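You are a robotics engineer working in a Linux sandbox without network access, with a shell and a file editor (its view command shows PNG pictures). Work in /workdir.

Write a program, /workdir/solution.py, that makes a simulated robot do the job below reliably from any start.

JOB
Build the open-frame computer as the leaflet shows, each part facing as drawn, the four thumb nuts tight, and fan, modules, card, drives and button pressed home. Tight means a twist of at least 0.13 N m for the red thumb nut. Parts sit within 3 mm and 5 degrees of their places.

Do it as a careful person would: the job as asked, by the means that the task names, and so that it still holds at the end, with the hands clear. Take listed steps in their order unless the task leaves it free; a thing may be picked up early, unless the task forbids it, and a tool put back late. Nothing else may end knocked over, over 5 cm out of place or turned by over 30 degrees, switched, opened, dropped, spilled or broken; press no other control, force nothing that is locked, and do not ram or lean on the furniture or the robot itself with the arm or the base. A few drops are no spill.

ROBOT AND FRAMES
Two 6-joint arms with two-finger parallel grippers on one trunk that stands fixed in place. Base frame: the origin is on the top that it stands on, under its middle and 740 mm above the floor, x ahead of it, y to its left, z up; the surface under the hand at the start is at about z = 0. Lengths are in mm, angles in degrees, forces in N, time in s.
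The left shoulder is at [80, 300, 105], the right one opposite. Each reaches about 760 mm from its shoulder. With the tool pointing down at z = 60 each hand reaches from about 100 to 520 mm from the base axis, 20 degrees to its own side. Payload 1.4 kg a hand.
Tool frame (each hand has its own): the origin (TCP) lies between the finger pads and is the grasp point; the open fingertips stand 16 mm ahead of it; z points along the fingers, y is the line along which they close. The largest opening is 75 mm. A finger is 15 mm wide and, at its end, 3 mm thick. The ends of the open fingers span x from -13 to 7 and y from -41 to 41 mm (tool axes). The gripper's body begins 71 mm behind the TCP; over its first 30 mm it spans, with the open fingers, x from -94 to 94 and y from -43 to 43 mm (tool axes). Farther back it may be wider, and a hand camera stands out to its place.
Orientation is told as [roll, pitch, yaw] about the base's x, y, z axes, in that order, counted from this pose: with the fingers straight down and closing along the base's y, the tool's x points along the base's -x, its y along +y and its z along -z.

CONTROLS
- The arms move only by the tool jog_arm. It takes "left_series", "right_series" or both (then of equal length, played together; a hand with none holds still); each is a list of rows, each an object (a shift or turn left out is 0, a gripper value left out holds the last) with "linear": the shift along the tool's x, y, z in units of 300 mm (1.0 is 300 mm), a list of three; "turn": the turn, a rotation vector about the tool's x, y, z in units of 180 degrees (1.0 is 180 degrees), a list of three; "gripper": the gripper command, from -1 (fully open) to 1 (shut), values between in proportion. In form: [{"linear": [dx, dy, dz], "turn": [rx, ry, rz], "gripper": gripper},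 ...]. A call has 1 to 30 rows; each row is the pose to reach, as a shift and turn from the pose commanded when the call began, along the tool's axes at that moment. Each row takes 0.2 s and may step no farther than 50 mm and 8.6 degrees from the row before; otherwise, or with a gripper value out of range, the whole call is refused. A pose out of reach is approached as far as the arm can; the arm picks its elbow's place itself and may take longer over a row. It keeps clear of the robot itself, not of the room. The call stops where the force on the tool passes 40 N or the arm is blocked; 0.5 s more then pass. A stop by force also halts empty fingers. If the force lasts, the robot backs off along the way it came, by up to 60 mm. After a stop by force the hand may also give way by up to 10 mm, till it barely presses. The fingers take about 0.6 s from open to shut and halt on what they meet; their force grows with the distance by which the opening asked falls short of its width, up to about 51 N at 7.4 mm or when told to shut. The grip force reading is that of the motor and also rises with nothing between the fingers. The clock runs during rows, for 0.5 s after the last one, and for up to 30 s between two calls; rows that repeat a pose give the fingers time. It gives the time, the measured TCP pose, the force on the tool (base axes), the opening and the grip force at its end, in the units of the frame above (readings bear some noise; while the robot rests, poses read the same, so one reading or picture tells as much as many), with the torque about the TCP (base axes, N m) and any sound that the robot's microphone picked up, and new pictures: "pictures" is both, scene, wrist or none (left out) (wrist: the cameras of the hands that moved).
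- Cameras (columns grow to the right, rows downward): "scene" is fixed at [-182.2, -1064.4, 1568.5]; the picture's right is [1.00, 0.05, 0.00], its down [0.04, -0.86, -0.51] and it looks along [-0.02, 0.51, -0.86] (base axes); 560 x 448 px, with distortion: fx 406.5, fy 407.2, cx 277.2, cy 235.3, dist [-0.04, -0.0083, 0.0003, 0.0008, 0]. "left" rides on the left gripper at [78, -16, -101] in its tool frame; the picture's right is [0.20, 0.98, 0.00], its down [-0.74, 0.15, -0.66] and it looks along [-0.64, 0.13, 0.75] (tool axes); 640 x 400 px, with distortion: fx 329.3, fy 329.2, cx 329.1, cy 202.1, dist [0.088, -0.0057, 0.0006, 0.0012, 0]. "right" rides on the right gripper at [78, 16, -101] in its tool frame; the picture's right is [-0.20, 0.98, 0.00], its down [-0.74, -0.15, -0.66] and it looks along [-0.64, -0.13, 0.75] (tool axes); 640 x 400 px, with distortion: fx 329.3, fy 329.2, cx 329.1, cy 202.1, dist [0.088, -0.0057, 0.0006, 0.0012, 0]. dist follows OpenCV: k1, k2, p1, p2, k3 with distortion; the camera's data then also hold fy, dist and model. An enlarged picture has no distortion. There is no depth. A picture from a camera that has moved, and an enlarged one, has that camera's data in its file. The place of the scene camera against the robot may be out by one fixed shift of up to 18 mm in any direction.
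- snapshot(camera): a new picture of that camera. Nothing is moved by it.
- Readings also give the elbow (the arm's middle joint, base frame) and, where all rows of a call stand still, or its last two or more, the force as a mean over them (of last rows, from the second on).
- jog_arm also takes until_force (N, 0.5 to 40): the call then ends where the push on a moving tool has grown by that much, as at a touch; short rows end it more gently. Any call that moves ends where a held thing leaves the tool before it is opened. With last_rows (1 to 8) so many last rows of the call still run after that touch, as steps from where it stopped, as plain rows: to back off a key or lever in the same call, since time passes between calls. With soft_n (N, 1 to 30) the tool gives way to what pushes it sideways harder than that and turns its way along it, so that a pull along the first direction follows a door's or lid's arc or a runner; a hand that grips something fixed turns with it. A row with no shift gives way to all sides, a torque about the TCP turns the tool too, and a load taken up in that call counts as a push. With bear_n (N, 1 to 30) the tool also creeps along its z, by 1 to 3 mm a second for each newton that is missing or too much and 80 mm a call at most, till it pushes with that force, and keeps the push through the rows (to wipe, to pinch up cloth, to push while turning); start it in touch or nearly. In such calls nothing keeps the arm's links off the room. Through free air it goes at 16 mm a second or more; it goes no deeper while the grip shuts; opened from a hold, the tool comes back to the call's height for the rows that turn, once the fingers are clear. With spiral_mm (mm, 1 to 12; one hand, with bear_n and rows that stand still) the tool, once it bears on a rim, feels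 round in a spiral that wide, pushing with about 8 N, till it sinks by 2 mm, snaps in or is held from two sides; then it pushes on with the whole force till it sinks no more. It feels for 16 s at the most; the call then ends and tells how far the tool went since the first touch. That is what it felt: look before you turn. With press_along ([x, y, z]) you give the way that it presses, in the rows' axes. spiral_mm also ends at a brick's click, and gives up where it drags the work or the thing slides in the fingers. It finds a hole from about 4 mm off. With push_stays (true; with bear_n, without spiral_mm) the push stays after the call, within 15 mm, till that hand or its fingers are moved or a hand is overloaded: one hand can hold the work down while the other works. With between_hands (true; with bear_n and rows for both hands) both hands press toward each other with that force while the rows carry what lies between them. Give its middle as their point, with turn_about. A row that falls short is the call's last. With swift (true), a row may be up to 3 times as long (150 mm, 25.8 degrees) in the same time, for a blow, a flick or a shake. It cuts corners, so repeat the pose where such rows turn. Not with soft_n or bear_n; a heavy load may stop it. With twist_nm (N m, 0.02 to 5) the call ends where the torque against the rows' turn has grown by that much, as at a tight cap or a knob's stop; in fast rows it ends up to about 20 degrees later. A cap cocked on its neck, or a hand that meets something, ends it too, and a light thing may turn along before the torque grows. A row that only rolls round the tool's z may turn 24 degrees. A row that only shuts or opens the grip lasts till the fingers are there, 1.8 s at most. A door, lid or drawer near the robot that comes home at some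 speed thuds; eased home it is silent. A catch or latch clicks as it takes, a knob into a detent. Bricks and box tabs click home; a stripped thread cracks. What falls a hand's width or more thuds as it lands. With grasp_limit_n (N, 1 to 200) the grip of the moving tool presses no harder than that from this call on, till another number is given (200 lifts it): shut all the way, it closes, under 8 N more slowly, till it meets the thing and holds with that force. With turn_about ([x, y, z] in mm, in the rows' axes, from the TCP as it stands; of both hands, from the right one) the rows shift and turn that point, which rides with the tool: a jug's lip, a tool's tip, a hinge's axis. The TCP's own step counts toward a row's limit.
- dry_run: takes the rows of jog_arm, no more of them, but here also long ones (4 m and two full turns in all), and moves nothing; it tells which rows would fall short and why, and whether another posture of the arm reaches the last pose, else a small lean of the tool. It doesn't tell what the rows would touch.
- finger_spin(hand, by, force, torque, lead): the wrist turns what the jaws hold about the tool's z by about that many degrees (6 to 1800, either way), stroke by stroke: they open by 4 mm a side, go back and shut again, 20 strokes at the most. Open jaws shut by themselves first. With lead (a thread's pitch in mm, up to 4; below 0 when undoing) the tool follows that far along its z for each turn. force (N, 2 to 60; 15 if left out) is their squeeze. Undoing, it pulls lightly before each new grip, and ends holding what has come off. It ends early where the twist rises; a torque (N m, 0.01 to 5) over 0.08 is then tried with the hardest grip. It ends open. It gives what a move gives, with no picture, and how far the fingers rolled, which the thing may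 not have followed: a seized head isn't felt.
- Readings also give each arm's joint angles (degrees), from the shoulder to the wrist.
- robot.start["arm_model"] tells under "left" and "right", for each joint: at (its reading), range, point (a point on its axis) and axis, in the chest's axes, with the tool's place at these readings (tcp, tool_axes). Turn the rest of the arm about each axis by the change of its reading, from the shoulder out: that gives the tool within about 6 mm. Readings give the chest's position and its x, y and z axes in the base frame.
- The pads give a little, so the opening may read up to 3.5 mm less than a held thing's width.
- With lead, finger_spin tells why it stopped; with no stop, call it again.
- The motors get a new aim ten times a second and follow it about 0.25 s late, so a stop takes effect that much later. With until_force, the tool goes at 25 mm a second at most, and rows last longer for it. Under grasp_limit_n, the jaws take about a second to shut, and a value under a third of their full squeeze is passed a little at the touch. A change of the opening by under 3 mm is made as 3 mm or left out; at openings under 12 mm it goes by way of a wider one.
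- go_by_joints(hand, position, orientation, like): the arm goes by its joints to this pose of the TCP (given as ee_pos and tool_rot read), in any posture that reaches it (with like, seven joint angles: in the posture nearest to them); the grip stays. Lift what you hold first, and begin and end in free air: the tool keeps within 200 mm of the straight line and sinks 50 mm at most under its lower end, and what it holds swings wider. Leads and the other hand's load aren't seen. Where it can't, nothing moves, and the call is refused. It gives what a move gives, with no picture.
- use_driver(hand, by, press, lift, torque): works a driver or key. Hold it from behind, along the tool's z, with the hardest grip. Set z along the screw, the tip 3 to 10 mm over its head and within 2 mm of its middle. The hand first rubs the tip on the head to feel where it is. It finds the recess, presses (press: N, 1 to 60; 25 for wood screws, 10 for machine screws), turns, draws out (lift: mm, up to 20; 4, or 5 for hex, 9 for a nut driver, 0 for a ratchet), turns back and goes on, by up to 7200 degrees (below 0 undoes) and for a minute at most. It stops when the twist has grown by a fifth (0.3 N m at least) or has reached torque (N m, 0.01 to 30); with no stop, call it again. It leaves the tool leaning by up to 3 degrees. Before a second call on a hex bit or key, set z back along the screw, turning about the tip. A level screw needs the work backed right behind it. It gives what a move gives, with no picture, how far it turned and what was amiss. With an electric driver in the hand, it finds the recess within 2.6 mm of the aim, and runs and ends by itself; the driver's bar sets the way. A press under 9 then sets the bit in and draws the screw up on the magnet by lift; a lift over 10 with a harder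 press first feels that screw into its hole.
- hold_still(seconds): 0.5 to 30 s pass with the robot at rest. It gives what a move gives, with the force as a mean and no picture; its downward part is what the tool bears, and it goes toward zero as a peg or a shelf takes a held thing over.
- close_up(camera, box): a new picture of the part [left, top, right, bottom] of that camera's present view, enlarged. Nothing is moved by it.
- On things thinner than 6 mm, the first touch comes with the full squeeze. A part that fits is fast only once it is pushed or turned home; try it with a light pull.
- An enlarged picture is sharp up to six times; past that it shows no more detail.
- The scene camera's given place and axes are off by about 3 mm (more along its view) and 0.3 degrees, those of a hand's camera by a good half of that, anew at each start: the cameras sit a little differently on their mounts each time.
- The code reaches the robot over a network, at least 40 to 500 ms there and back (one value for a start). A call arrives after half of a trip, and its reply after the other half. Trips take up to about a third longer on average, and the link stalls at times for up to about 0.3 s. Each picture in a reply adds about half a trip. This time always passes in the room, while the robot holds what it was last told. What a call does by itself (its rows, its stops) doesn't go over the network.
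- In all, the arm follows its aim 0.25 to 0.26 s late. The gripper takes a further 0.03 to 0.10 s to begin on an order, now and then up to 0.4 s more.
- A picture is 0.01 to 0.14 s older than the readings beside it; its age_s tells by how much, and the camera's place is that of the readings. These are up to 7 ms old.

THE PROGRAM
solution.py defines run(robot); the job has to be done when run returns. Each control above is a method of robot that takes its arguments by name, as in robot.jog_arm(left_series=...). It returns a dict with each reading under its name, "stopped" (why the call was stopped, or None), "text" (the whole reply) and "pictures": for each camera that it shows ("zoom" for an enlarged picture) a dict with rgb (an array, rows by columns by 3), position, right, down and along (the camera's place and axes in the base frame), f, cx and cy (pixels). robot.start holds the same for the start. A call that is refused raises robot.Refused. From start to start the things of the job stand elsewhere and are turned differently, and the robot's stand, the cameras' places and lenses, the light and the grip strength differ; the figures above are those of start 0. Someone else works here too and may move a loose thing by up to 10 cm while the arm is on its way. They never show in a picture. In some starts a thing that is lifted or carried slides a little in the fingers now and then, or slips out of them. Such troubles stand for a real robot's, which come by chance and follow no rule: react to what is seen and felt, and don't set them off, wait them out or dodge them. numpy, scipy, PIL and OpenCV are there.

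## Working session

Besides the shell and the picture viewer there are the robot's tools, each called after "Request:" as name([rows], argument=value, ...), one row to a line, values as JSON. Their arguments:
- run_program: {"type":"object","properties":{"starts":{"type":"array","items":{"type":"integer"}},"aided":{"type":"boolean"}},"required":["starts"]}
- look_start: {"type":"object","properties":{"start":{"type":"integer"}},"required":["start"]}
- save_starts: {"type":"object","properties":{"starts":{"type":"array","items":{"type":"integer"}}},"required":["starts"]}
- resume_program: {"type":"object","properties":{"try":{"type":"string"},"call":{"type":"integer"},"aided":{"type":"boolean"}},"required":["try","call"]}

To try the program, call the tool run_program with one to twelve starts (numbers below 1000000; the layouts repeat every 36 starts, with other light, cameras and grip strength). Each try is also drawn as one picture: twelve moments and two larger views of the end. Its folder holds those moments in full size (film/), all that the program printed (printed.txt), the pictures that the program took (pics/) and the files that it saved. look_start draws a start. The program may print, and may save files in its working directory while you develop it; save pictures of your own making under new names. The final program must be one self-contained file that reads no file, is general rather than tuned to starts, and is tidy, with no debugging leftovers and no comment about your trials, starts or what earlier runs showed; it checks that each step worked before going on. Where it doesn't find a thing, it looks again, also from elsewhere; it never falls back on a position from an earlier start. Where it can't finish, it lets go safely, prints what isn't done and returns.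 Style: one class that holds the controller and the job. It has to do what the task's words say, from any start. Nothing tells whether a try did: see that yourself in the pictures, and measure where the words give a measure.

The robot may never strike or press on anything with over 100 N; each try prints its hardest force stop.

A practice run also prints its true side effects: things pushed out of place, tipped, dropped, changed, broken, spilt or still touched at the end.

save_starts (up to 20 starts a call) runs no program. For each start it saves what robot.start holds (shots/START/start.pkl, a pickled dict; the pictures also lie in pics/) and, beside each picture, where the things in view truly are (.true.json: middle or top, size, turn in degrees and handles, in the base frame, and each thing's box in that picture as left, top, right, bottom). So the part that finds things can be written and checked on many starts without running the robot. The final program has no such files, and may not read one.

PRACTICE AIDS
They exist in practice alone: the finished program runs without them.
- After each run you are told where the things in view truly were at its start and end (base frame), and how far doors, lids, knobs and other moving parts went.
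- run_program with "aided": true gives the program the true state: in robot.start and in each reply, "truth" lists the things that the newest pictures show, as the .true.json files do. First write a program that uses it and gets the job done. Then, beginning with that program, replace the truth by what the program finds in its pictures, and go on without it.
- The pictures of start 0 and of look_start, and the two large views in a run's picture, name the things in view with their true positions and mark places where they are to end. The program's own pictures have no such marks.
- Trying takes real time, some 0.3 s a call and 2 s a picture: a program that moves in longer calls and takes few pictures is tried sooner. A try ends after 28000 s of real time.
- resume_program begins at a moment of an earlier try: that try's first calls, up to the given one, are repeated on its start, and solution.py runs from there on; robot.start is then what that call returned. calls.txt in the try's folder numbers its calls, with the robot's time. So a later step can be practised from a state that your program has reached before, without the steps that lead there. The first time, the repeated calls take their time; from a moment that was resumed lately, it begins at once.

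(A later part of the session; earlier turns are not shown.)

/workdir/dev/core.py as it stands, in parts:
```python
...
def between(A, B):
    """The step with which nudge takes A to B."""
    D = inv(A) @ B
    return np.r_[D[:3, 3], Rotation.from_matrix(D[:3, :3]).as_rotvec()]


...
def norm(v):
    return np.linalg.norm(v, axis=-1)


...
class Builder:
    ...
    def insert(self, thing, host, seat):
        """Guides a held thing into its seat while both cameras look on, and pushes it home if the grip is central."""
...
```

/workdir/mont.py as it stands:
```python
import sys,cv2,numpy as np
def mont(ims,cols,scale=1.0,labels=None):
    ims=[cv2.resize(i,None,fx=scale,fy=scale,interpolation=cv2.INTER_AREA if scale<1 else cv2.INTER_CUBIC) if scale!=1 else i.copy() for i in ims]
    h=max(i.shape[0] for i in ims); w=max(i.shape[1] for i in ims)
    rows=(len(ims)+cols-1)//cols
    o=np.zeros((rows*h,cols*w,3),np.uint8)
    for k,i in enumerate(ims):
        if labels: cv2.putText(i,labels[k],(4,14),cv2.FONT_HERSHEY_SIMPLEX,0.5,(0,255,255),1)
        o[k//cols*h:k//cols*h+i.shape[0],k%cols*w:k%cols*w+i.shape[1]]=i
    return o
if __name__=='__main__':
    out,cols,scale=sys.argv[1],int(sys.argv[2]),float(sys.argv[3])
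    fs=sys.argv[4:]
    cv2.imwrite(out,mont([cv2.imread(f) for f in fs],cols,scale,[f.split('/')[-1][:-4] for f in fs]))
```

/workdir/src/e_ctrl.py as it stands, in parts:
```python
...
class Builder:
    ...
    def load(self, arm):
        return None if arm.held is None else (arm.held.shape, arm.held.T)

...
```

```bash
cd /workdir && cat src/c_vision.py src/c_wspot.py; cat summ.py see.py cl.py last.sh
```

```text
# ---------------------------------------------------------------- fitting models to pictures

MODEL_ERROR = .2
OPPONENT = np.array([[1 / 3, 1 / 3, 1 / 3], [1.1, -1.1, 0], [.55, .55, -1.1]])


def camera_pose(picture):
    u, _, v = np.linalg.svd(np.array([picture['right'], picture['down'], picture['along']]).T)
    return pose(u @ v, picture['position'])


def make_view(picture):
    """The picture without lens distortion."""
    rgb, f, centre = picture['rgb'], picture['f'], np.array([picture['cx'], picture['cy']])
    valid = np.ones(rgb.shape[:2], bool)
    if 'dist' in picture:
        height, width = valid.shape
        old = np.array([[f, 0, centre[0]], [0, picture['fy'], centre[1]], [0, 0, 1]])
        f, centre = f * 1.125, centre * 1.125 - [20, 6]
        new = np.array([[f, 0, centre[0]], [0, f, centre[1]], [0, 0, 1]])
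        x, y = cv2.initUndistortRectifyMap(old, np.array(picture['dist']), None, new, (width + 40, height + 38), cv2.CV_32FC1)
        valid = (x > 0) & (y > 0) & (x < width - 1) & (y < height - 1)
        rgb = cv2.remap(rgb, x, y, cv2.INTER_CUBIC, borderMode=cv2.BORDER_REPLICATE)
    valid[:3] = valid[-3:] = valid[:, :3] = valid[:, -3:] = False
    return Record(rgb=rgb, f=f, centre=centre, valid=valid, blurred={})


def project(view, X):
    return view.f * X[..., :2] / np.maximum(X[..., 2:], 1) + view.centre


def rays(view, pixels):
    d = np.c_[(pixels - view.centre) / view.f, np.ones(len(pixels))]
    return d / norm(d)[:, None]


def lookup(image, pixels):
    """The image at these pixels, its border standing for all that lies beyond."""
    index = np.clip(np.rint(pixels), 0, [image.shape[1] - 1, image.shape[0] - 1]).astype(int)
    return image[index[..., 1], index[..., 0]]


def cast(scene, directions, up):
    """Sends rays from the origin into a list of (shape, pose): range, what is hit, its shade and whether that is unsure."""
    n = len(directions)
    ranges, hit, shiny = np.full(n, 1e5), np.full(n, -1), directions @ up > -.25
    shade = np.tile(np.array(COLOURS['wood'], float), (n, 1))
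    for number, (model, T) in enumerate(scene):
        middle = apply(T, model.middle)
        along = directions @ middle
        k = np.flatnonzero((middle @ middle - along ** 2 < model.radius ** 2) & (along > -model.radius))
        if not len(k):
            continue
        slope = (directions[k] @ T[:3, :3]).astype(np.float32) @ model.normals.T
        slope[slope == 0] = 1e-9
        t = (model.offsets + model.normals @ (T[:3, 3] @ T[:3, :3]).astype(np.float32)) / slope
        entering = np.where(slope < 0, t, -1e6)
        near = np.maximum.reduceat(entering, model.first, 1)
        near[(near > np.minimum.reduceat(np.where(slope > 0, t, 1e6), model.first, 1)) | (near < 0)] = 1e6
        closer = near.min(1) < ranges[k]
        k, near = k[closer], near[closer]
        solid = near.argmin(1)
        face = np.where(model.owner == solid[:, None], entering[closer], -1e7).argmax(1)
        light = .6 + .4 * np.clip(model.normals[face] @ (up @ T[:3, :3]), -.5, 1)
        ranges[k], hit[k] = near.min(1), number * 1000 + solid
        shiny[k] = (model.names[solid] == 'steel') | (slope[closer][np.arange(len(k)), face] > -.2)
        shade[k] = model.colours[solid] * light[:, None]
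    return ranges, hit, shade, shiny


def visible_edges(view, model, M, others, most):
    """The edge points of the model at M (camera frame) that show, with the step in colour expected across each."""
    E = model.edges
    X, t = apply(M, E[:, :3]), E[:, 3:6] @ M[:3, :3].T
    k = E[:, 6] != 0
    v = X[k] - t[k] * (X[k] * t[k]).sum(1)[:, None]
    d = norm(v)[:, None] + 1e-6
    sine = np.clip(E[k, 6:7] / d, -.9, .9)
    X[k] += E[k, 6:7] * (np.cross(t[k], v) * np.sqrt(1 - sine ** 2) - sine * v) / d
    u, tangent = project(view, X), t[:, :2] - X[:, :2] * t[:, 2:] / np.maximum(X[:, 2:], 1)
    k = np.flatnonzero((X[:, 2] > 15) & lookup(view.valid, u) & (norm(tangent) > .15))
    k = k[np.linspace(0, len(k) - 1, min(len(k), 3 * most)).astype(int)]
    u, X, n = u[k], X[k], np.c_[-tangent[k, 1], tangent[k, 0]] / norm(tangent[k])[:, None]
    side = n * max(1., view.f / 600)
    ranges, hit, shade, shiny = (a.reshape((3, len(k)) + a.shape[1:])
                                 for a in cast([(model, M)] + others, rays(view, np.r_[u - side, u + side, u]), view.up))
    change = (np.log(shade[1] + 10) - np.log(shade[0] + 10)) @ OPPONENT.T
    g = np.flatnonzero((ranges[2] > norm(X) - .8) & (hit[:2] == E[k, 7]).any(0) & (norm(change) > .12)
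                       & ((hit[0] != hit[1]) | model.sharp[E[k, 7].astype(int)]))
    cell = np.floor(u[g] / 3.5) @ [3, 3000] + np.rint(np.abs(n[g, 0]) * 2)
    g = g[np.sort(np.unique(cell, return_index=True)[1])]
    g = g[np.linspace(0, len(g) - 1, min(len(g), most)).astype(int)]
    X, n = X[g], n[g]
    slope = view.f / X[:, 2:] * np.c_[n, -(n * X[:, :2]).sum(1) / X[:, 2]] @ M[:3, :3]
    return Record(u=u[g], n=n, change=change[g], shiny=shiny[:2].any(0)[g], crease=(hit[0] == hit[1])[g],
                  weight=E[k[g], 8], run=E[k[g], 9], depth=X[:, 2], J=np.c_[slope, np.cross(apply(inv(M), X), slope)])


def edge_candidates(view, e, reach, blur, count):
    """For each edge point, where picture edges cross its normal and how well each looks like the one expected."""
    if blur not in view.blurred:
        view.blurred[blur] = cv2.GaussianBlur(view.rgb.astype(np.float32), (0, 0), blur)
    step = max(.5, .6 * blur)
    offsets = np.arange(-np.ceil(reach / step) - 2, np.ceil(reach / step) + 3) * step
    P = e.u[:, None] + offsets[:, None] * e.n[:, None]
    along = np.c_[-e.n[:, 1], e.n[:, 0]][:, None] * max(1.5, 1.5 * blur)
    profile = sum(cv2.remap(view.blurred[blur], (P + a * along).astype(np.float32), None, cv2.INTER_LINEAR,
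                            borderMode=cv2.BORDER_REPLICATE) for a in (-1, 0, 1)) / 3
    slope, offsets = norm(profile[:, 2:] - profile[:, :-2]), offsets[1:-1]
    h = int(np.ceil(1.6 * max(blur, .9) / step))
    logs = np.log(np.pad(profile, ((0, 0), (h, h), (0, 0)), 'edge') + 10) @ OPPONENT.T.astype(np.float32)
    change = (logs[:, 2 * h:] - logs[:, :-2 * h])[:, 1:-1]
    size, expected, tint = norm(change) + 1e-6, norm(e.change)[:, None], norm(e.change[:, 1:])[:, None] + 1e-6
    cosine = np.einsum('nki,ni->nk', change, e.change) / size / expected
    tinted = np.einsum('nki,ni->nk', change[..., 1:], e.change[:, 1:]) / tint ** 2
    like = np.clip((cosine - .1) / .7, 0, 1)
    like = np.where(tint > .3, np.maximum(like * np.clip(.3 + 4 * tinted, .15, 1), np.clip(tinted / .45, 0, .9)), like)
    unsure = (e.shiny | e.crease)[:, None] | (expected < .45)
    like = np.maximum(like, .6 * unsure)
    faint = np.where(unsure, .08, np.clip(.25 * expected, .1, .3))
    peak = np.zeros(slope.shape, bool)
    peak[:, 1:-1] = (slope[:, 1:-1] > np.maximum(slope[:, :-2], 1.5 * step)) & (slope[:, 1:-1] >= slope[:, 2:])
    quality = like * size ** 2 / (size ** 2 + faint ** 2) * peak * lookup(view.valid, P[:, 1:-1])
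    j = np.argsort(-quality * (1 - .3 * np.abs(offsets) / reach), 1)[:, :count]
    i, inner = np.arange(len(j))[:, None], np.clip(j, 1, len(offsets) - 2)
    a, b, c = slope[i, inner - 1], slope[i, inner], slope[i, inner + 1]
    return offsets[j] + step * np.clip(.5 * (a - c) / np.minimum(a - 2 * b + c, -1e-6), -.5, .5), quality[i, j]


def weighted_slopes(view, e, trust):
    """Turns the edge points' offsets into information about the pose, given that each edge of the model is a little off."""
    runs = e.run == np.unique(e.run)[:, None]
    flaws = runs @ ((MODEL_ERROR * view.f / e.depth) ** 2 + .05) / runs.sum(1)
    shared = runs * trust
    return e.J.T * trust - (shared @ e.J).T / (shared.sum(1) + 1 / flaws) @ shared


def fit(view, model, prior, cov, others, rng):
    """The likeliest pose of the model in the camera frame, the share of its edges found, and the information matrix
    and vector that the view gives about a step from that pose."""
    M, stiffness, fine = prior, inv(cov), float(np.clip(view.f / 900, .7, 1.5))
    for attempt in range(6):
        e = visible_edges(view, model, M, others, 250 if attempt < 1 else 400)
        if len(e.u) < 8:
            return None
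        J, away, weight = e.J, between(prior, M), e.weight * min(1., 120 / e.weight.sum())
        doubt = np.sqrt(np.percentile(((J @ cov) * J).sum(1), 85))
        reach = np.clip(2.8 * doubt, 4 * fine, 60 * fine)
        offsets, quality = edge_candidates(view, e, reach, fine if reach < 14 * fine else 2 * fine, 4 if reach < 15 else 7)
        steps, scales = np.zeros((1, 6)), np.geomspace(1.8 * fine, .7 * fine, 6)
        if doubt > 1.2 * fine:
            scale = max(doubt / 5, 1.2 * fine)
            steps = np.r_[steps, 1.2 * rng.standard_normal((int(min(150 * doubt, 2500)), 6)) @ np.linalg.cholesky(cov).T]
            grid = np.linspace(-reach, reach, 61)[:, None]
            table = (quality[:, None] * np.exp(-.5 * ((grid - offsets[:, None]) / scale) ** 2)).max(2) * weight[:, None]
            table[:, [0, -1]] = 0
            cells = np.clip(np.rint((steps @ J.T + reach) * 30 / reach), 0, 60).astype(int)
            merit = table[np.arange(len(J)), cells].sum(1) - .25 * ((steps + away) @ stiffness * (steps + away)).sum(1)
            steps, scales = steps[np.argsort(-merit)[:10]], np.geomspace(1.3 * scale, max(fine, scale / 3), 8)
        slop = .7 * MODEL_ERROR * view.f / e.depth
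        for scale in scales:
            errors, variance = offsets - (steps @ J.T)[..., None], scale ** 2 + slop ** 2
            belief = quality * np.exp(-.5 * errors ** 2 / variance[:, None])
            total = belief.sum(2)
            trust = weight * total / (total + .15) / variance
            info = (J.T * trust[:, None]) @ J
            pull = (trust * (belief * errors).sum(2) / (total + 1e-9)) @ J - (steps + away) @ stiffness
            steps = steps + np.linalg.solve(info + stiffness, pull[..., None])[..., 0]
        best = (belief.max(2) @ weight - .25 * ((steps + away) @ stiffness * (steps + away)).sum(1)).argmax()
        M, moved = nudge(M, steps[best]), J @ steps[best]
        if len(steps) == 1 and np.abs(moved).max() < 1.5 * fine:
            break
        cov = inv(stiffness + info[best] / (30 if len(steps) > 1 else 5))
    found = (quality * np.exp(-.5 * ((offsets - moved[:, None]) / np.hypot(1.1 * fine, slop)[:, None]) ** 2)).max(1)
    seen = (belief * offsets).sum(2)[best] / (total[best] + 1e-9) - moved
    weighted = weighted_slopes(view, e, trust[best])
    step, score, count = between(prior, M), found @ weight / weight.sum(), e.weight.sum()
    return Record(M=M, step=step, info=weighted @ J, pull=weighted @ seen, score=score, count=count,
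                  good=score > .33 + 2 / count and step @ stiffness @ step < 60)


# ---------------------------------------------------------------- spotting parts by their colours

TONES = dict(wood=(-.1, 0, 0, .3, .06, .11), black=(-1.15, -.23, -.46, .33, .09, .13), hole=(-1.3, -.24, -.48, .4, .09, .13),
             grey=(-.35, -.25, -.48, .33, .05, .08), steel=(-.1, -.23, -.44, .42, .08, .11),
             plate=(.25, -.26, -.5, .3, .05, .07), white=(.3, -.23, -.44, .33, .05, .09), cream=(.4, -.22, -.36, .25, .05, .08),
             pcb=(-.47, -.85, -.46, .33, .22, .1), green=(-.22, -.97, -.24, .25, .2, .09), blue=(-.8, -.78, -1.28, .45, .24, .27),
             purple=(-.2, .1, -.97, .33, .11, .16), red=(-.96, 1.25, .55, .42, .33, .3), orange=(-.09, .37, .66, .33, .11, .25),
             yellow=(.2, -.12, .6, .25, .08, .2), teal=(-.9, -.38, -.58, .36, .18, .15))
OUTLOOKS = np.array([(np.sqrt(1 - z * z) * np.cos(2.4 * k), np.sqrt(1 - z * z) * np.sin(2.4 * k), z)
                     for k, z in enumerate(np.linspace(.2, .995, 48))])
SAMPLES = 120
CHART = np.stack(np.meshgrid(np.arange(0, 900, 5), np.arange(-900, 900, 5), 0), -1)[:, :, 0]
CONVINCING = .27


def pattern(kind, key, places=(EYE,), stand=None, load=()):
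    """How parts of a kind may rest: the colour that marks them, their poses over a point of the table, their stand,
    and the shapes and poses of what lies on them."""
    members = [(SHAPES[kind], place) for place in places] + ([(SHAPES[stand], EYE)] if stand else []) + list(load)
    corners = np.concatenate([apply(place, model.hull) for model, place in members])
    return Record(kind=kind, key=list(TONES).index(key), places=places, stand=stand, members=members, portraits=None,
                  middle=(corners.min(0) + corners.max(0)) / 2, radius=norm(np.ptp(corners, axis=0)) / 2)


DELIVERED = [pattern('frame', 'black', [at(z=PLATE_Z)]), pattern('board', 'pcb', [at(z=21.6)], 'board_stand'),
             pattern('card', 'green', [at(-1.2, 0, 4)], 'card_stand'),
             pattern('drive', 'blue', [at(20, 0, 4), at(-20, 0, 4)], 'drive_stand'),
             pattern('module', 'purple', [at(0, 18.9, 4), at(0, -18.9, 4)], 'module_stand'),
             pattern('sink', 'black'), pattern('fan', 'white'), pattern('chip', 'yellow', [at(z=14)], 'chip_stand'),
             pattern('button', 'green'), pattern('nut', 'red'), pattern('spacer', 'white')]
LEFT_OVER = ([pattern('drive', 'blue', [at(x, 0, 4)], 'drive_stand') for x in (20, -20)]
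             + [pattern('module', 'purple', [at(0, y, 4)], 'module_stand') for y in (18.9, -18.9)])


def portraits(sought):
    """For each outlook on a pattern: points on and round it, and the colours that show there."""
    if sought.portraits is None:
        rng, grid, distance = np.random.default_rng(0), np.linspace(-1.15, 1.15, 64) * sought.radius, 250 + sought.radius
        aims = np.array([(x, y, distance) for y in grid for x in grid])
        aims, rows = aims / norm(aims)[:, None], []
        for outlook in OUTLOOKS:
            camera = pose(Rotation.align_vectors([-outlook], [[0, 0, 1]])[0].as_matrix(), sought.middle + distance * outlook)
            ranges, hit, _, _ = cast([(model, inv(camera) @ place) for model, place in sought.members], aims, camera[2, :3])
            colours = np.array([0 if h < 0 else list(TONES).index(sought.members[h // 1000][0].names[h % 1000]) for h in hit])
            away, nearest = distance_transform_edt(hit.reshape(64, 64) < 0, return_indices=True)
            points = apply(camera, aims * ranges.reshape(64, 64)[tuple(nearest)].reshape(-1, 1))
            useful = ((away == 0) | (away > 1.5) & (away < 6)).ravel()
            chance = useful * np.maximum(np.bincount(colours[useful])[colours], 20) ** -.6
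            rows.append(np.c_[points, colours][rng.choice(len(aims), SAMPLES, p=chance / chance.sum())])
        sought.portraits = np.array(rows, np.float32)
    return sought.portraits


def colour_maps(tones):
    """For each colour and pixel, how well the two agree, from 0 to 1."""
    table = np.array(list(TONES.values()), np.float32)
    return np.array([1 / (1 + (((tones - row[:3]) ** 2 @ row[3:] ** -2) / 6) ** 2) for row in table])


def likeness(view, sought, M):
    """For poses of a pattern in the camera frame: the share of it that lies in view, and how well its colours agree there."""
    eyes = -np.einsum('nij,ni->nj', M[:, :3, :3], M[:, :3, 3]) - sought.middle
    rows, M = portraits(sought)[(eyes @ OUTLOOKS.T).argmax(1)], M.astype(np.float32)
    X, colours = rows[..., :3] @ M[:, :3, :3].transpose(0, 2, 1) + M[:, None, :3, 3], rows[..., 3].astype(int)
    u, v = (np.clip(X[..., axis] * (float(view.f) / np.maximum(X[..., 2], 1)) + float(view.centre[axis] + .5), 0,
                    view.open.shape[1 - axis] - 1).astype(int) for axis in (0, 1))
    shown, cells = view.open[v, u], colours + len(TONES) * np.arange(len(M))[:, None]
    whole, seen, agreed = (np.bincount(cells.ravel(), np.ravel(weights), len(M) * len(TONES)).reshape(len(M), -1)
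                           for weights in (np.ones(cells.shape), shown, shown * view.maps[colours, v, u]))
    weights, key = seen + 25 * (np.arange(len(TONES)) == sought.key), sought.key
    share = np.minimum(seen[:, 1:].sum(1) / whole[:, 1:].sum(1).clip(1), 1.3 * seen[:, key] / whole[:, key].clip(1))
    return share, np.exp((weights * np.log((agreed + .1) / (seen + 1) + .03)).sum(1) / weights.sum(1))


def on_table(points):
    return (points[..., 0] > 20) & (points[..., 0] < 700) & (np.abs(points[..., 1]) < 860)


def spot(view, camera, sought, rng):
    """Poses on the table, best first, at which a pattern would give the colours of the view, with their merits."""
    radius, back, marks = sought.radius, inv(camera), portraits(sought).reshape(-1, 4)
    marks = marks[marks[:, 3] == sought.key, :3]
    _, blobs, stats, _ = cv2.connectedComponentsWithStats((view.unexplained & (view.maps[sought.key] > .5)).astype(np.uint8))
    v, u = np.nonzero((blobs > 0) & (stats[blobs, 4] > 5))
    if not len(u):
        return []
    chance = stats[blobs[v, u], 4] ** (-.3 if radius > 100 else -.7)
    k = rng.choice(len(u), min(4000 if radius > 25 else 1200, 400 + 4 * len(u)), p=chance / chance.sum())
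    sight, marks = rays(view, np.c_[u[k], v[k]]) @ camera[:3, :3].T, marks[rng.integers(len(marks), size=len(k))]
    yaws, hits = rng.uniform(0, 2 * np.pi, len(k)), camera[:3, 3] + sight * (marks[:, 2:] - camera[2, 3]) / sight[:, 2:]
    centres = hits[:, :2] @ [1, 1j] - marks[:, :2] @ [1, 1j] * np.exp(1j * yaws)

    def poses(guesses):
        T = np.tile(EYE, (len(guesses), 1, 1))
        T[:, :3, :3], T[:, :2, 3] = Rotation.from_rotvec(guesses[:, 2:] * [0, 0, 1]).as_matrix(), guesses[:, :2]
        return T

    def merit(guesses):
        share, agreement = likeness(view, sought, back @ poses(guesses))
        return agreement * np.minimum(share / (.45 if radius > 100 else .7), 1) * on_table(guesses[:, :2])

    guesses, best = np.c_[centres.real, centres.imag, yaws], []
    merits = merit(guesses)
    while len(best) < 12 and merits.max() > .2:
        best.append(guesses[merits.argmax()])
        alike = (radius < 25) | (np.cos(guesses[:, 2] - best[-1][2]) > .8)
        merits[alike & (norm(guesses[:, :2] - best[-1][:2]) < .4 * radius + 4)] = 0
    if not best:
        return []
    best = np.array(best)
    for scale in np.geomspace(.14, .012, 9):
        trials = best[:, None] + rng.normal(0, scale, (len(best), 30, 3)) * (np.arange(30) > 0)[:, None] * [radius, radius, 1.3]
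        merits = merit(trials.reshape(-1, 3)).reshape(-1, 30)
        best = trials[np.arange(len(best)), merits.argmax(1)]
    return sorted(zip(merits.max(1), poses(best)), key=lambda entry: -entry[0])


import sys,glob,re
for d in sorted(glob.glob('/workdir/runs/'+sys.argv[1]+'*')):
    L=open(d+'/log.txt').read().split('\n');out=[];last=0;tr=[]
    for l in L:
        m=re.match(r'\[(\d+) (\d+)s (\d+)r\] (.*)',l)
        if m:
            n=int(m[1]);w=m[4].split()
            if w[0]=='CHECKPOINT': out.append(f'{w[1][:3]}{n-last}'+('{'+','.join(tr)+'}' if tr else ''));last=n;tr=[]
            elif w[0]=='GAVE': tr.append('GAVEUP')
            elif w[0]=='REFOUND': tr.append('refound')
            elif w[0]=='WAY':
                h=''.join(x[0] for x in re.findall(r"\('(left|right)'",l))+('T' if re.search(r'\] \[[-\d. ]+\]$',l) else '')
                if len(h)>1: tr.append(h)
            elif w[0]=='times': out.append(f'| {m[3]}r')
        elif re.match(r'\w+( hand)?: ',l): tr.append(l.split(': ',1)[1].replace('it ','')[:22])
        elif 'STOP' in l: tr.append('STOP:'+re.sub(r'.*hand\): ','',l)[4:16])
        elif 'Traceback' in l: tr.append('CRASH')
    s=' '.join(out)+str(tr or '')
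    s=re.sub(r'([^,{}]+)(,\1)+(?=[,}])',lambda m:m[1]+'*%d'%(m[0].count(',')+1),s)
    print(d.split('start')[1],s)
# see.py RUN cols scale ids...  (ids: n, a-b; 'c' prefix picks by call range; plain=1 env hides overlay)
import sys,glob;sys.path.insert(0,'/workdir/dev')
from harness import *
from mont import mont
D=pickle.load(open(glob.glob('/workdir/runs/'+sys.argv[1]+'*')[0]+'/log.pkl','rb'));ids=[];V=D['views']
for a in sys.argv[4:]:
    if a[0]=='c': lo,hi=map(int,a[1:].split('-'));ids+=[i for i,r in enumerate(V) if lo<=r['call']<=hi]
    elif a[0]=='-': ids+=list(range(len(V)))[int(a):]
    else: ids+=list(range(int(a.split('-')[0]),int(a.split('-')[-1])+1))
ims=[];lab=[]
for i in ids:
    r=V[i];v=load_view(r);items=[(SHAPES[f[0]],f[1]) for f in r['fits']] if not os.environ.get('all') else v.scene[1:]
    ims.append(np.ascontiguousarray(overlay(v,[] if os.environ.get('plain') else items,v.scene)[::-1,::-1]));lab.append(f"{i} c{r['call']} {r['arm'][0]} "+' '.join(f"{f[0][:4]}{f[2]:.2f}{'' if f[3] else '!'}" for f in r['fits'][:5]))
cv2.imwrite('/tmp/m.png',mont(ims,int(sys.argv[2]),float(sys.argv[3]),lab))
# cl.py RUN lo hi : calls with force, width
import sys,glob;sys.path.insert(0,'/workdir/dev')
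from harness import *
D=pickle.load(open(glob.glob('/workdir/runs/'+sys.argv[1]+'*')[0]+'/log.pkl','rb'))
for c in D['calls']:
    if int(sys.argv[2])<=c['n']<=int(sys.argv[3]):
        for side,a in zip((1,-1),c['arms']):
            if a['moved']: print(c['n'],'lr'[side<0],ypr(chain(at(60,300*side,105),a['read'])[6]@DOWN).round(1),'F',a['F'],'w',a['w'],a['held'] or '',c['stopped'] or '')
#!/bin/bash
cat $(ls -d /workdir/runs/${1}* | tail -1)/log.txt | cut -c1-${2:-190}
```

```bash
cd /workdir && ./last.sh 038_start59 150 | sed -n 1,60p; ./last.sh 038_start50 150 | grep -v "^  #" | sed -n 1,50p
```

```text
[116 308s 631r] CHECKPOINT survey
[116 308s 684r] WAY spacer [ 372. -372.  -38.] 1.1 [('right', 31, [0, 0, 11, 30, -10, 0])] 
[155 378s 734r]   settled spacer [ 0.69 -0.38 33.84  0.47 -0.49  1.75] F [0.1, 1.1, -0.4] w 11.2 v50
[158 380s 739r]   dipped spacer [ 1.07  0.08 33.01  0.35  0.06  1.87] F [-1.5, -3.0, 5.7] w 11.2 v52
[159 384s 740r]   pressed spacer [ 0.26 -0.25 33.15  0.56  0.1   1.72] F [-0.9, -0.1, 9.4] w 11.2 v52
[162 385s 745r]   felt spacer [ 1.07 -0.32 32.91  0.37  0.13  1.79] F [-1.8, -3.0, 5.9] w 11.2 v54
[163 389s 746r]   pressed spacer [ 0.51  1.04 33.45  0.51  0.1   1.98] F [-0.9, 0.0, 9.0] w 11.2 v54
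[166 390s 750r]   felt spacer [ 1.22 -0.08 32.92  0.3   0.23  1.83] F [-2.0, -1.7, 5.8] w 11.2 v56
[173 397s 762r]   settled spacer [ 0.91  0.08 35.77 -0.14 -0.03  0.29] F [0.9, 0.2, 0.1] w 11.2 v62
[176 400s 766r]   dipped spacer [-1.97 -0.09 21.22 -0.1   2.48  0.31] F [-1.6, -2.2, -0.4] w 11.2 v64
[180 408s 770r]   pressed spacer [-2.21  0.05  2.41  0.07  0.3  -0.29] F [-0.2, 0.9, 11.5] w 11.2 v64
[183 409s 774r]   down spacer [-1.56 -0.52  2.16 -0.08  0.36 -0.23] F [-0.2, 2.4, 8.0] w 11.2 v66
[204 434s 805r]   settled spacer [ 1.18  0.3  35.45  0.25 -0.04  1.93] F [0.5, 0.3, 0.2] w 11.0 v78
[207 436s 810r]   dipped spacer [ 0.97  0.19 31.81  0.14  0.92  2.09] F [-1.8, -3.6, 5.2] w 11.0 v80
[208 440s 812r]   pressed spacer [ 0.12  0.29 31.92  0.27  0.93  2.02] F [-1.2, -2.4, 8.4] w 11.0 v80
[211 441s 815r]   felt spacer [ 0.91 -0.24 31.92  0.16  1.02  2.01] F [-1.5, -2.9, 4.2] w 11.0 v82
[212 444s 817r]   pressed spacer [ 0.38  1.03 32.26  0.35  1.06  2.03] F [-1.9, -2.2, 9.4] w 11.0 v82
[215 446s 821r]   felt spacer [ 0.86 -0.4  32.    0.19  1.07  1.97] F [-1.9, -3.2, 4.9] w 11.0 v84
[230 460s 841r]   settled spacer [ 1.18 -0.37 34.06 -0.03  0.11  2.59] F [-2.1, -1.4, -0.6] w 11.0 v94
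[233 464s 845r]   dipped spacer [ 0.84 -0.2  31.82 -0.04  0.7   2.6 ] F [-1.7, -3.0, 5.2] w 11.0 v96
[234 467s 846r]   pressed spacer [ 0.24 -0.42 32.06  0.12  0.86  2.53] F [-1.6, -0.6, 8.9] w 11.0 v96
[237 468s 850r]   felt spacer [ 0.74 -0.58 31.83 -0.04  0.99  2.57] F [-2.5, -3.5, 6.1] w 11.0 v98
[238 472s 851r]   pressed spacer [ 0.73  0.77 32.15  0.14  0.86  2.7 ] F [-0.1, -1.6, 9.0] w 11.0 v98
[241 473s 855r]   felt spacer [ 0.99  0.09 31.53 -0.07  1.09  2.72] F [-1.7, -3.3, 5.7] w 11.0 v100
[264 500s 886r]   settled spacer [ 1.27 -0.32 36.77 -0.16 -0.37  1.87] F [-1.1, 0.0, -0.2] w 11.0 v112
[267 503s 890r]   dipped spacer [ 1.13 -0.37 31.78 -0.24  0.53  1.98] F [-2.3, -3.4, 4.9] w 11.0 v114
[268 506s 892r]   pressed spacer [ 0.23  0.44 32.04 -0.05  1.03  2.01] F [-0.7, -1.7, 9.3] w 11.0 v114
[271 508s 896r]   felt spacer [ 0.96 -0.86 31.68 -0.18  1.01  1.87] F [-1.5, -3.3, 6.8] w 11.0 v116
[272 511s 897r]   pressed spacer [ 0.84  0.53 32.33 -0.12  0.87  2.13] F [0.1, 0.6, 9.6] w 11.0 v116
[275 513s 901r]   felt spacer [ 0.86 -1.07 31.9  -0.18  1.03  1.85] F [-0.4, -1.4, 5.5] w 11.0 v118
spacer: it does not go in
[278 519s 904r] WAY spacer [248.  -9.  57.] 2.9 [('right', 31, [0, 0, 11, 30, -10, 0])] 
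[313 569s 947r]   settled spacer [ 0.47  0.68 34.7   0.75 -4.81 -5.44] F [0.4, 0.6, -0.1] w 11.0 v130
[316 572s 951r]   dipped spacer [ 1.06  0.04 32.49  0.72 -4.37 -5.29] F [-2.0, -3.8, 6.7] w 11.0 v132
[317 575s 953r]   pressed spacer [ 0.73  0.9  32.71  0.87 -4.12 -5.35] F [-1.2, -1.5, 9.2] w 11.0 v132
[320 577s 956r]   felt spacer [ 1.21  0.11 32.28  0.69 -3.87 -5.33] F [-1.2, -2.7, 6.3] w 11.0 v134
[321 580s 958r]   pressed spacer [ 1.34  0.81 32.47  0.82 -4.05 -5.28] F [-0.3, -1.7, 9.6] w 11.0 v134
[324 581s 961r]   felt spacer [ 1.21 -0.12 32.24  0.62 -3.79 -5.34] F [-2.3, -3.4, 6.0] w 11.0 v136
[346 607s 987r]   settled spacer [-0.71  0.23 36.03  0.99 -0.67 15.49] F [-1.1, -1.5, -0.3] w 11.0 v148
[349 610s 992r]   dipped spacer [-0.8   0.28 17.28  0.11  2.77 15.54] F [-1.1, -2.6, 2.3] w 11.0 v150
[353 621s 998r]   pressed spacer [-0.51  0.81  1.41  0.1   0.    0.01] F [0.5, 0.9, 10.7] w 11.0 v150
[356 622s 1002r]   down spacer [-0.09  0.54  0.78 -0.03 -0.22  0.11] F [0.8, 1.1, 8.7] w 11.0 v152
[360 628s 1005r]   released spacer [0.   0.49 1.02 0.   0.04 0.11] F [0.4, -0.3, 0.2] w 20.0 v154
[360 628s 1006r] DONE spacer est [0.   0.49 1.02 0.   0.04 0.11] true [] False
[360 628s 1006r] CHECKPOINT spacer
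[360 628s 1023r] WAY spacer [ 179. -287.  -35.] 1.1 [('right', 19, [0, 0, 11, 15, 0, 0])] 
[404 704s 1074r]   settled spacer [ 0.98 -0.39 35.64  0.42 -0.29  2.66] F [0.7, 0.3, -1.0] w 11.0 v171
[407 706s 1077r]   dipped spacer [-0.07  0.95 21.97  2.15  1.33  2.72] F [-1.6, -0.4, 0.0] w 11.0 v173
[411 714s 1081r]   pressed spacer [ 0.11  0.28  0.15 -0.11 -0.12 -0.13] F [-1.3, -0.2, 9.5] w 11.0 v173
[414 716s 1085r]   down spacer [-0.04 -0.57 -0.11 -0.21 -0.   -0.08] F [-1.6, -0.5, 6.5] w 11.0 v175
[418 721s 1088r]   released spacer [ 0.14 -0.42  0.17 -0.06 -0.07 -0.08] F [-0.4, -0.2, -0.4] w 20.0 v177
[418 721s 1088r] DONE spacer est [ 0.14 -0.42  0.17 -0.06 -0.07 -0.08] true [] False
[418 721s 1088r] CHECKPOINT spacer
[418 721s 1093r] WAY spacer [ 481. -297.  -33.] 1.6 [('right', 30, [0, 0, 11, 30, -20, 0])] 
[451 778s 1127r]   settled spacer [ 0.07  0.9  35.72  0.38 -0.02 -2.21] F [-1.2, -1.8, -1.0] w 11.8 v192
[454 782s 1130r]   dipped spacer [-0.38 -0.4  23.83 -1.08  0.35 -2.19] F [-1.1, -1.2, -0.1] w 11.8 v194
[457 788s 1134r]   pressed spacer [-0.12 -0.41  0.33 -0.08  0.08  0.04] F [-0.8, 0.0, 8.3] w 11.8 v194
[460 790s 1137r]   down spacer [-0.1  -0.35  3.86 -0.55  1.19  0.04] F [-0.8, -0.9, 4.1] w 11.8 v196
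[490 832s 1169r]   settled spacer [ 0.62  1.49 42.68 -1.82  1.    5.22] F [-0.8, 0.1, 0.2] w 11.6 v208
[493 835s 1173r]   dipped spacer [-0.19 -0.19 22.67 -4.14  2.    5.26] F [-2.5, -1.4, 0.0] w 11.6 v210
[116 336s 631r] CHECKPOINT survey
[116 336s 691r] WAY spacer [ 236. -463.  156.] 1.3 [('right', 84, [0, 0, 11, 90, 0, 0])] 
[160 426s 748r]   settled spacer [-2.6   0.82 35.58  0.62 -0.34 -4.24] F [-0.7, -1.0, -0.4] w 11.7 v50
[163 429s 752r]   dipped spacer [ 0.5  -0.92 21.01 -1.67 -5.2  -4.16] F [-0.2, -2.4, -0.2] w 11.7 v52
[167 440s 757r]   pressed spacer [ 0.17 -0.84  0.81 -0.24  0.23  0.15] F [-0.3, 0.0, 11.1] w 11.7 v52
[170 441s 761r]   down spacer [-0.15  0.53  1.25 -0.16  0.42  0.09] F [-1.2, -1.8, 8.5] w 11.3 v54
[174 447s 765r]   released spacer [ 0.12 -0.54  0.35 -0.1  -0.18  0.12] F [0.8, -0.5, -0.6] w 19.5 v56
[174 447s 765r] DONE spacer est [ 0.12 -0.54  0.35 -0.1  -0.18  0.12] true [array([  8.2 ,   3.5 ,   0.24, -97.94])] False
[174 447s 765r] CHECKPOINT spacer
[174 447s 786r] WAY spacer [ 359. -375.  150.] 1.2 [('right', 174, [0, 0, 11, -165, -10, 0])] 
[210 523s 844r]   settled spacer [-0.94  0.72 36.31 -0.62  0.27  3.75] F [0.5, 1.0, -1.2] w 10.9 v73
[213 528s 849r]   dipped spacer [ 0.78 -0.05 22.84 -1.47 -1.49  3.7 ] F [-2.4, -1.1, -0.5] w 10.9 v75
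[217 538s 855r]   pressed spacer [-0.77 -1.39  0.33 -0.03  0.45  0.01] F [0.5, 1.0, 10.5] w 10.9 v75
[220 539s 860r]   down spacer [ 0.04  0.37  3.66 -0.43  0.05 -0.15] F [-0.9, 0.0, 6.3] w 10.9 v77
[249 586s 900r]   settled spacer [-1.24 -0.29 35.7   0.71 -2.59 -6.73] F [1.5, 0.5, 1.8] w 10.9 v89
[252 588s 904r]   dipped spacer [ 0.66 -0.21 23.5   0.09 -4.45 -6.67] F [-2.4, -1.9, 0.9] w 10.9 v91
[256 599s 910r]   pressed spacer [ 0.22 -0.6   0.89 -0.01 -0.09 -0.45] F [-0.2, 0.5, 9.6] w 10.9 v91
[259 600s 914r]   down spacer [ 0.02 -0.6   3.78 -0.74  1.68 -0.48] F [0.2, 0.3, 6.6] w 10.9 v93
[277 624s 941r]   settled spacer [-0.61  0.38 34.82  0.17 -0.66 -3.83] F [0.3, -0.8, 0.4] w 10.9 v105
[280 629s 946r]   dipped spacer [ 0.89 -0.04 22.27 -0.45 -2.3  -3.82] F [-2.3, -1.9, 0.9] w 10.9 v107
[284 639s 953r]   pressed spacer [ 0.02 -0.96  0.51 -0.19 -0.07 -0.36] F [1.3, 2.2, 11.6] w 10.9 v107
[287 640s 957r]   down spacer [ 0.23 -0.33  3.73 -0.34 -1.08 -0.56] F [0.9, 1.3, 7.8] w 10.9 v109
[297 654s 975r]   settled spacer [-0.88  0.62 35.12 -0.28 -0.14 -0.92] F [-0.8, 1.1, -1.0] w 10.9 v117
[300 658s 979r]   dipped spacer [ 0.68  0.   22.8  -0.96 -1.7  -0.96] F [-2.1, -1.3, -0.4] w 10.9 v119
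[303 666s 982r]   pressed spacer [ 0.42 -0.64 16.91  0.1   0.41  0.17] F [0.3, 1.6, 14.8] w 10.9 v119
[306 668s 986r]   down spacer [ 0.33  0.74 16.25 -0.12  0.42  0.11] F [-0.2, 2.2, 12.0] w 10.9 v121
[328 701s 1018r]   settled spacer [-0.78  1.16 36.19  0.25  0.54 -0.07] F [-0.2, 1.5, 0.3] w 10.9 v133
[331 704s 1022r]   dipped spacer [ 0.09  1.97 30.29 -0.28 -0.24 -0.2 ] F [-2.8, -2.0, 4.8] w 10.9 v135
[332 708s 1024r]   pressed spacer [-1.4  -0.32 30.53 -0.12 -0.25  0.  ] F [-0.7, -1.7, 7.4] w 10.9 v135
[335 710s 1027r]   felt spacer [ 0.45 -0.88 17.67 -1.43 -1.92 -0.13] F [-0.3, 0.0, -0.1] w 10.9 v137
[339 719s 1031r]   pressed spacer [-0.04 -0.12 -0.09 -0.02  0.22  0.18] F [-1.4, -0.1, 8.5] w 10.9 v137
[342 720s 1035r]   down spacer [ 0.02  0.38  3.78 -0.45  0.62  0.07] F [-1.0, 0.6, 5.0] w 10.9 v139
spacer: it does not go in
[345 730s 1039r] WAY spacer [ 355.  -64. -122.] 3.1 [('right', 174, [0, 0, 11, -165, -10, 0])] 
[361 759s 1066r]   settled spacer [-0.73  0.54 34.49 -0.38 -0.19  4.6 ] F [0.0, 0.3, -0.2] w 10.9 v147
[364 763s 1069r]   dipped spacer [ 0.68 -0.11 22.7  -1.2  -1.66  4.52] F [-3.5, -0.3, -0.6] w 10.9 v149
[368 773s 1076r]   pressed spacer [-0.38 -0.86 -0.12 -0.11  0.14  0.14] F [-1.4, 0.4, 9.2] w 10.9 v149
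[371 775s 1079r]   down spacer [ 0.22  0.21  0.01 -0.25  0.18  0.12] F [0.7, 2.4, 7.9] w 10.9 v151
[375 781s 1083r]   released spacer [ 0.28  0.28  0.09 -0.07  0.05  0.11] F [-0.8, -0.9, -1.2] w 19.9 v153
[375 781s 1083r] DONE spacer est [ 0.28  0.28  0.09 -0.07  0.05  0.11] true [array([   4.98,    5.75,    0.13, -111.06])] False
[375 781s 1083r] CHECKPOINT spacer
[375 781s 1090r] WAY spacer [ 116. -455.  151.] 1.0 [('right', 149, [0, 0, 11, 165, 0, 0])] 
[407 856s 1130r]   settled spacer [ 0.18  1.53 35.52 -0.09  0.73  3.95] F [0.5, -1.2, -1.2] w 11.3 v166
[410 860s 1134r]   dipped spacer [-0.31 -0.63 20.43 -2.68  1.55  3.89] F [-1.4, -2.3, -0.6] w 11.3 v168
[413 869s 1138r]   pressed spacer [-1.29  0.86  1.11  0.21  0.21 -0.51] F [-1.1, 0.4, 11.0] w 11.3 v168
[416 870s 1142r]   down spacer [ 0.53 -0.46  0.71 -0.12  0.39 -0.62] F [-0.7, 0.2, 6.4] w 11.3 v170
[420 877s 1146r]   released spacer [ 0.42 -0.43  0.57 -0.29  0.04 -0.62] F [0.0, -0.1, 0.0] w 20.3 v172
[420 877s 1146r] DONE spacer est [ 0.42 -0.43  0.57 -0.29  0.04 -0.62] true [array([ 6.22,  2.52,  0.3 , 19.01])] False
[420 877s 1146r] CHECKPOINT spacer
[420 877s 1147r] WAY spacer [ 506. -501.  -96.] 1.5 [('right', 69, [0, 0, 11, 75, -20, 0])] 
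```

```bash
cd /workdir && python see.py 038_start50 2 1 76 77 92 93 && python cl.py 038_start50 210 222
```

```text
211 r [353.5 -50.5  61.7  77.3 -14.    1.1] F [-2.4, -1.1, -0.5] w 10.9 spacer 
214 r [352.  -49.1  57.   74.1 -15.8  -0.4] F [4.1, 1.3, 3.1] w 10.9 spacer 
215 r [352.8 -49.5  45.6  73.6 -15.5  -0.3] F [0.0, 0.5, 2.4] w 10.9 spacer 
216 r [352.6 -49.1  39.1  74.  -15.5  -0.4] F [-0.5, 0.7, 5.6] w 10.9 spacer 
217 r [352.8 -49.4  38.5  74.  -15.4  -0.4] F [0.5, 1.0, 10.5] w 10.9 spacer 
218 r [353.4 -50.3  39.2  73.9 -15.5  -0.4] F [-0.9, 0.0, 6.3] w 10.9 spacer 
```

View /tmp/m.png

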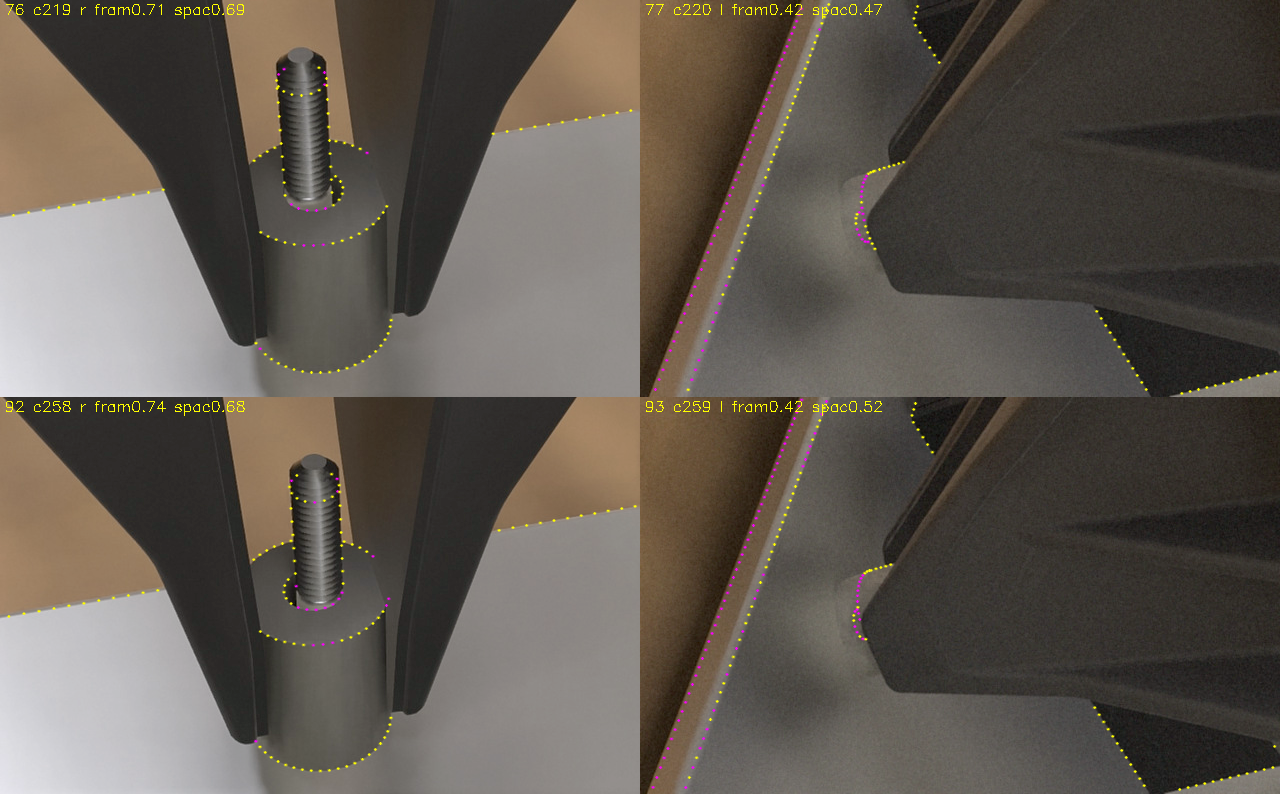

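```bash
cd /workdir && python see.py 038_start59 3 .66 49 50 51 52 95 96 97 98 66
```

```text
(no output)
```

View /tmp/m.png

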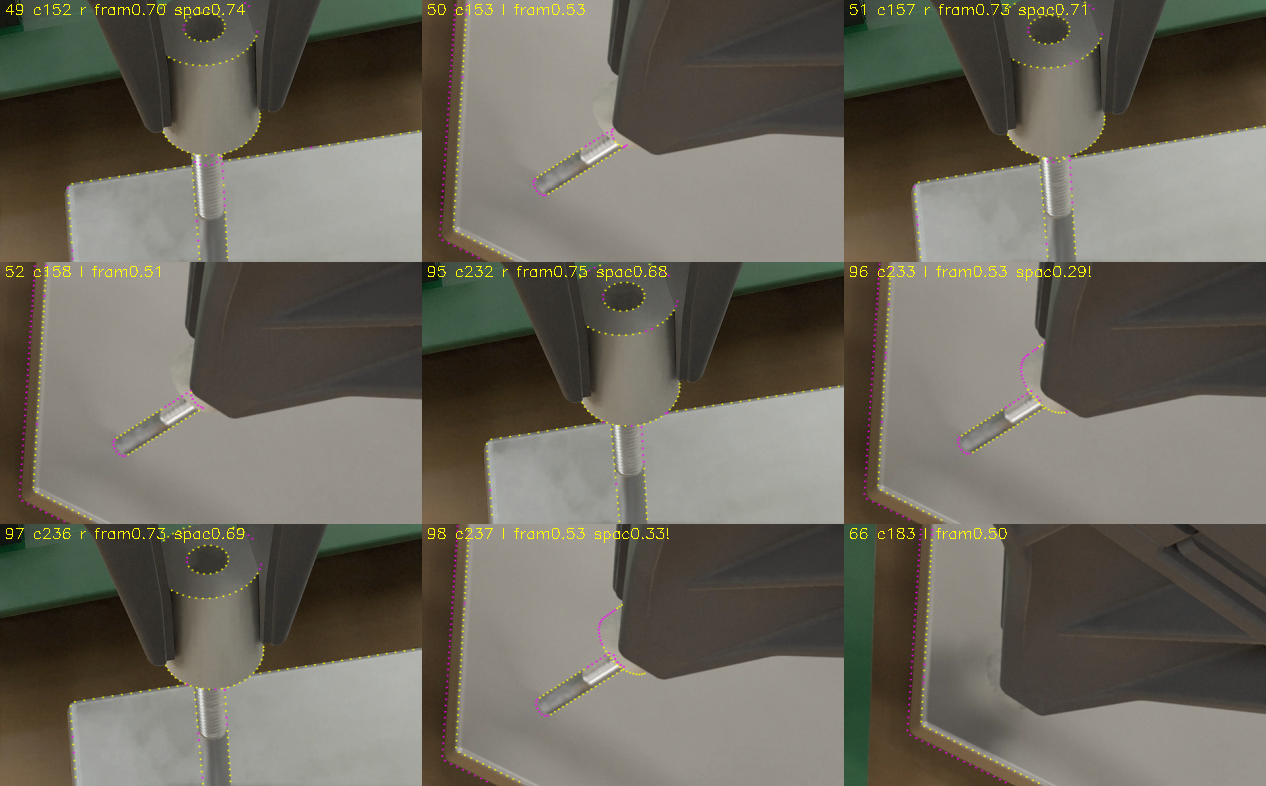

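```bash
cd /workdir && cat > /tmp/jumps.py <<'E'
import sys,glob;sys.path.insert(0,'/workdir/dev')
from harness import *
for d in sorted(glob.glob('/workdir/runs/'+sys.argv[1]+'*')):
    try: D=pickle.load(open(d+'/log.pkl','rb'))
    except Exception: continue
    out=[]
    for i,r in enumerate(D['views']):
        c=max((c for c in D['calls'] if c['n']<=r['call']),key=lambda c:c['n'],default=None)
        if c is None or r['call']<125: continue
        held={a['held']:n for a,n in zip(c['arms'],'lr') if a['held']}
        for k,M,sc,good,prior in r['fits']:
            if prior is None or not good or k not in held: continue
            if np.abs(M[:3,3]).max()>0:
                s=between(prior,M)
                if norm(s[:3])>2.5 and (held[k]==r['arm'][0] and M[2,3]<200 or held[k]!=r['arm'][0] and r['f']>500): out.append(f"v{i}{'o' if held[k]==r['arm'][0] else 'P'}:{k[:3]}{norm(s[:3]):.0f}/{sc:.2f}")
    print(d[-2:],' '.join(out))
E
python /tmp/jumps.py 038 | cut -c1-900
```

```text
48 
49 v194o:chi3/0.70 v213o:sin3/0.55
50 v77P:spa4/0.47 v83P:spa3/0.88 v93P:spa3/0.52 v94o:spa3/0.70 v109P:spa4/0.44 v110o:spa3/0.59 v139P:spa4/0.42 v140o:spa4/0.59 v189P:spa4/0.94 v190o:spa4/0.42 v304o:chi4/0.74 v305o:chi3/0.71 v326o:sin3/0.51
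51 v86o:spa3/0.65 v109o:spa3/0.49 v128o:spa3/0.65 v132P:spa3/0.45
52 
53 
54 v64P:spa5/0.68 v65o:spa4/0.56 v68P:spa4/0.59 v69o:spa4/0.58 v122P:spa3/0.70 v128P:spa3/0.81 v136P:spa3/0.75 v137o:spa3/0.46 v139o:spa3/0.52 v142P:spa3/0.77 v226o:chi3/0.72
55 v181P:nut7/0.57 v182o:nut7/0.80
56 v114P:spa6/0.79 v115o:spa6/0.73 v130P:spa5/0.79 v131o:spa5/0.74 v134P:spa4/0.78 v135o:spa5/0.85 v136P:spa3/0.75 v250o:sin3/0.57
57 
58 
59 v42P:spa5/0.63 v45o:spa3/0.74 v122P:spa4/0.88 v123o:spa4/0.72 v148P:spa6/0.66 v149o:spa5/0.74 v150P:spa3/0.64 v196P:spa4/0.48 v197o:spa3/0.48 v200P:spa6/0.57 v201o:spa5/0.57 v441P:mod3/0.63 v513P:mod3/0.60 v517P:mod3/0.59
```

```bash
cd /workdir && python see.py 038_start56 3 .66 113 114 115 130 131 136 && cp /tmp/m.png /tmp/m1.png && python see.py 038_start55 3 .66 180 181 182 && cp /tmp/m.png /tmp/m2.png && python see.py 038_start59 3 .66 147 148 149 && python -c "
import cv2,numpy as np
cv2.imwrite('/tmp/m.png',np.vstack([cv2.imread('/tmp/m%s.png'%k) for k in ('1','2','')]))"
```

```text
Traceback (most recent call last):
  File "<string>", line 3, in <module>
    cv2.imwrite('/tmp/m.png',np.vstack([cv2.imread('/tmp/m%s.png'%k) for k in ('1','2','')]))
                             ~~~~~~~~~^^^^^^^^^^^^^^^^^^^^^^^^^^^^^^^^^^^^^^^^^^^^^^^^^^^^^^
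ValueError: all the input array dimensions except for the concatenation axis must match exactly, but along dimension 1, the array at index 0 has size 1347 and the array at index 1 has size 1266
```

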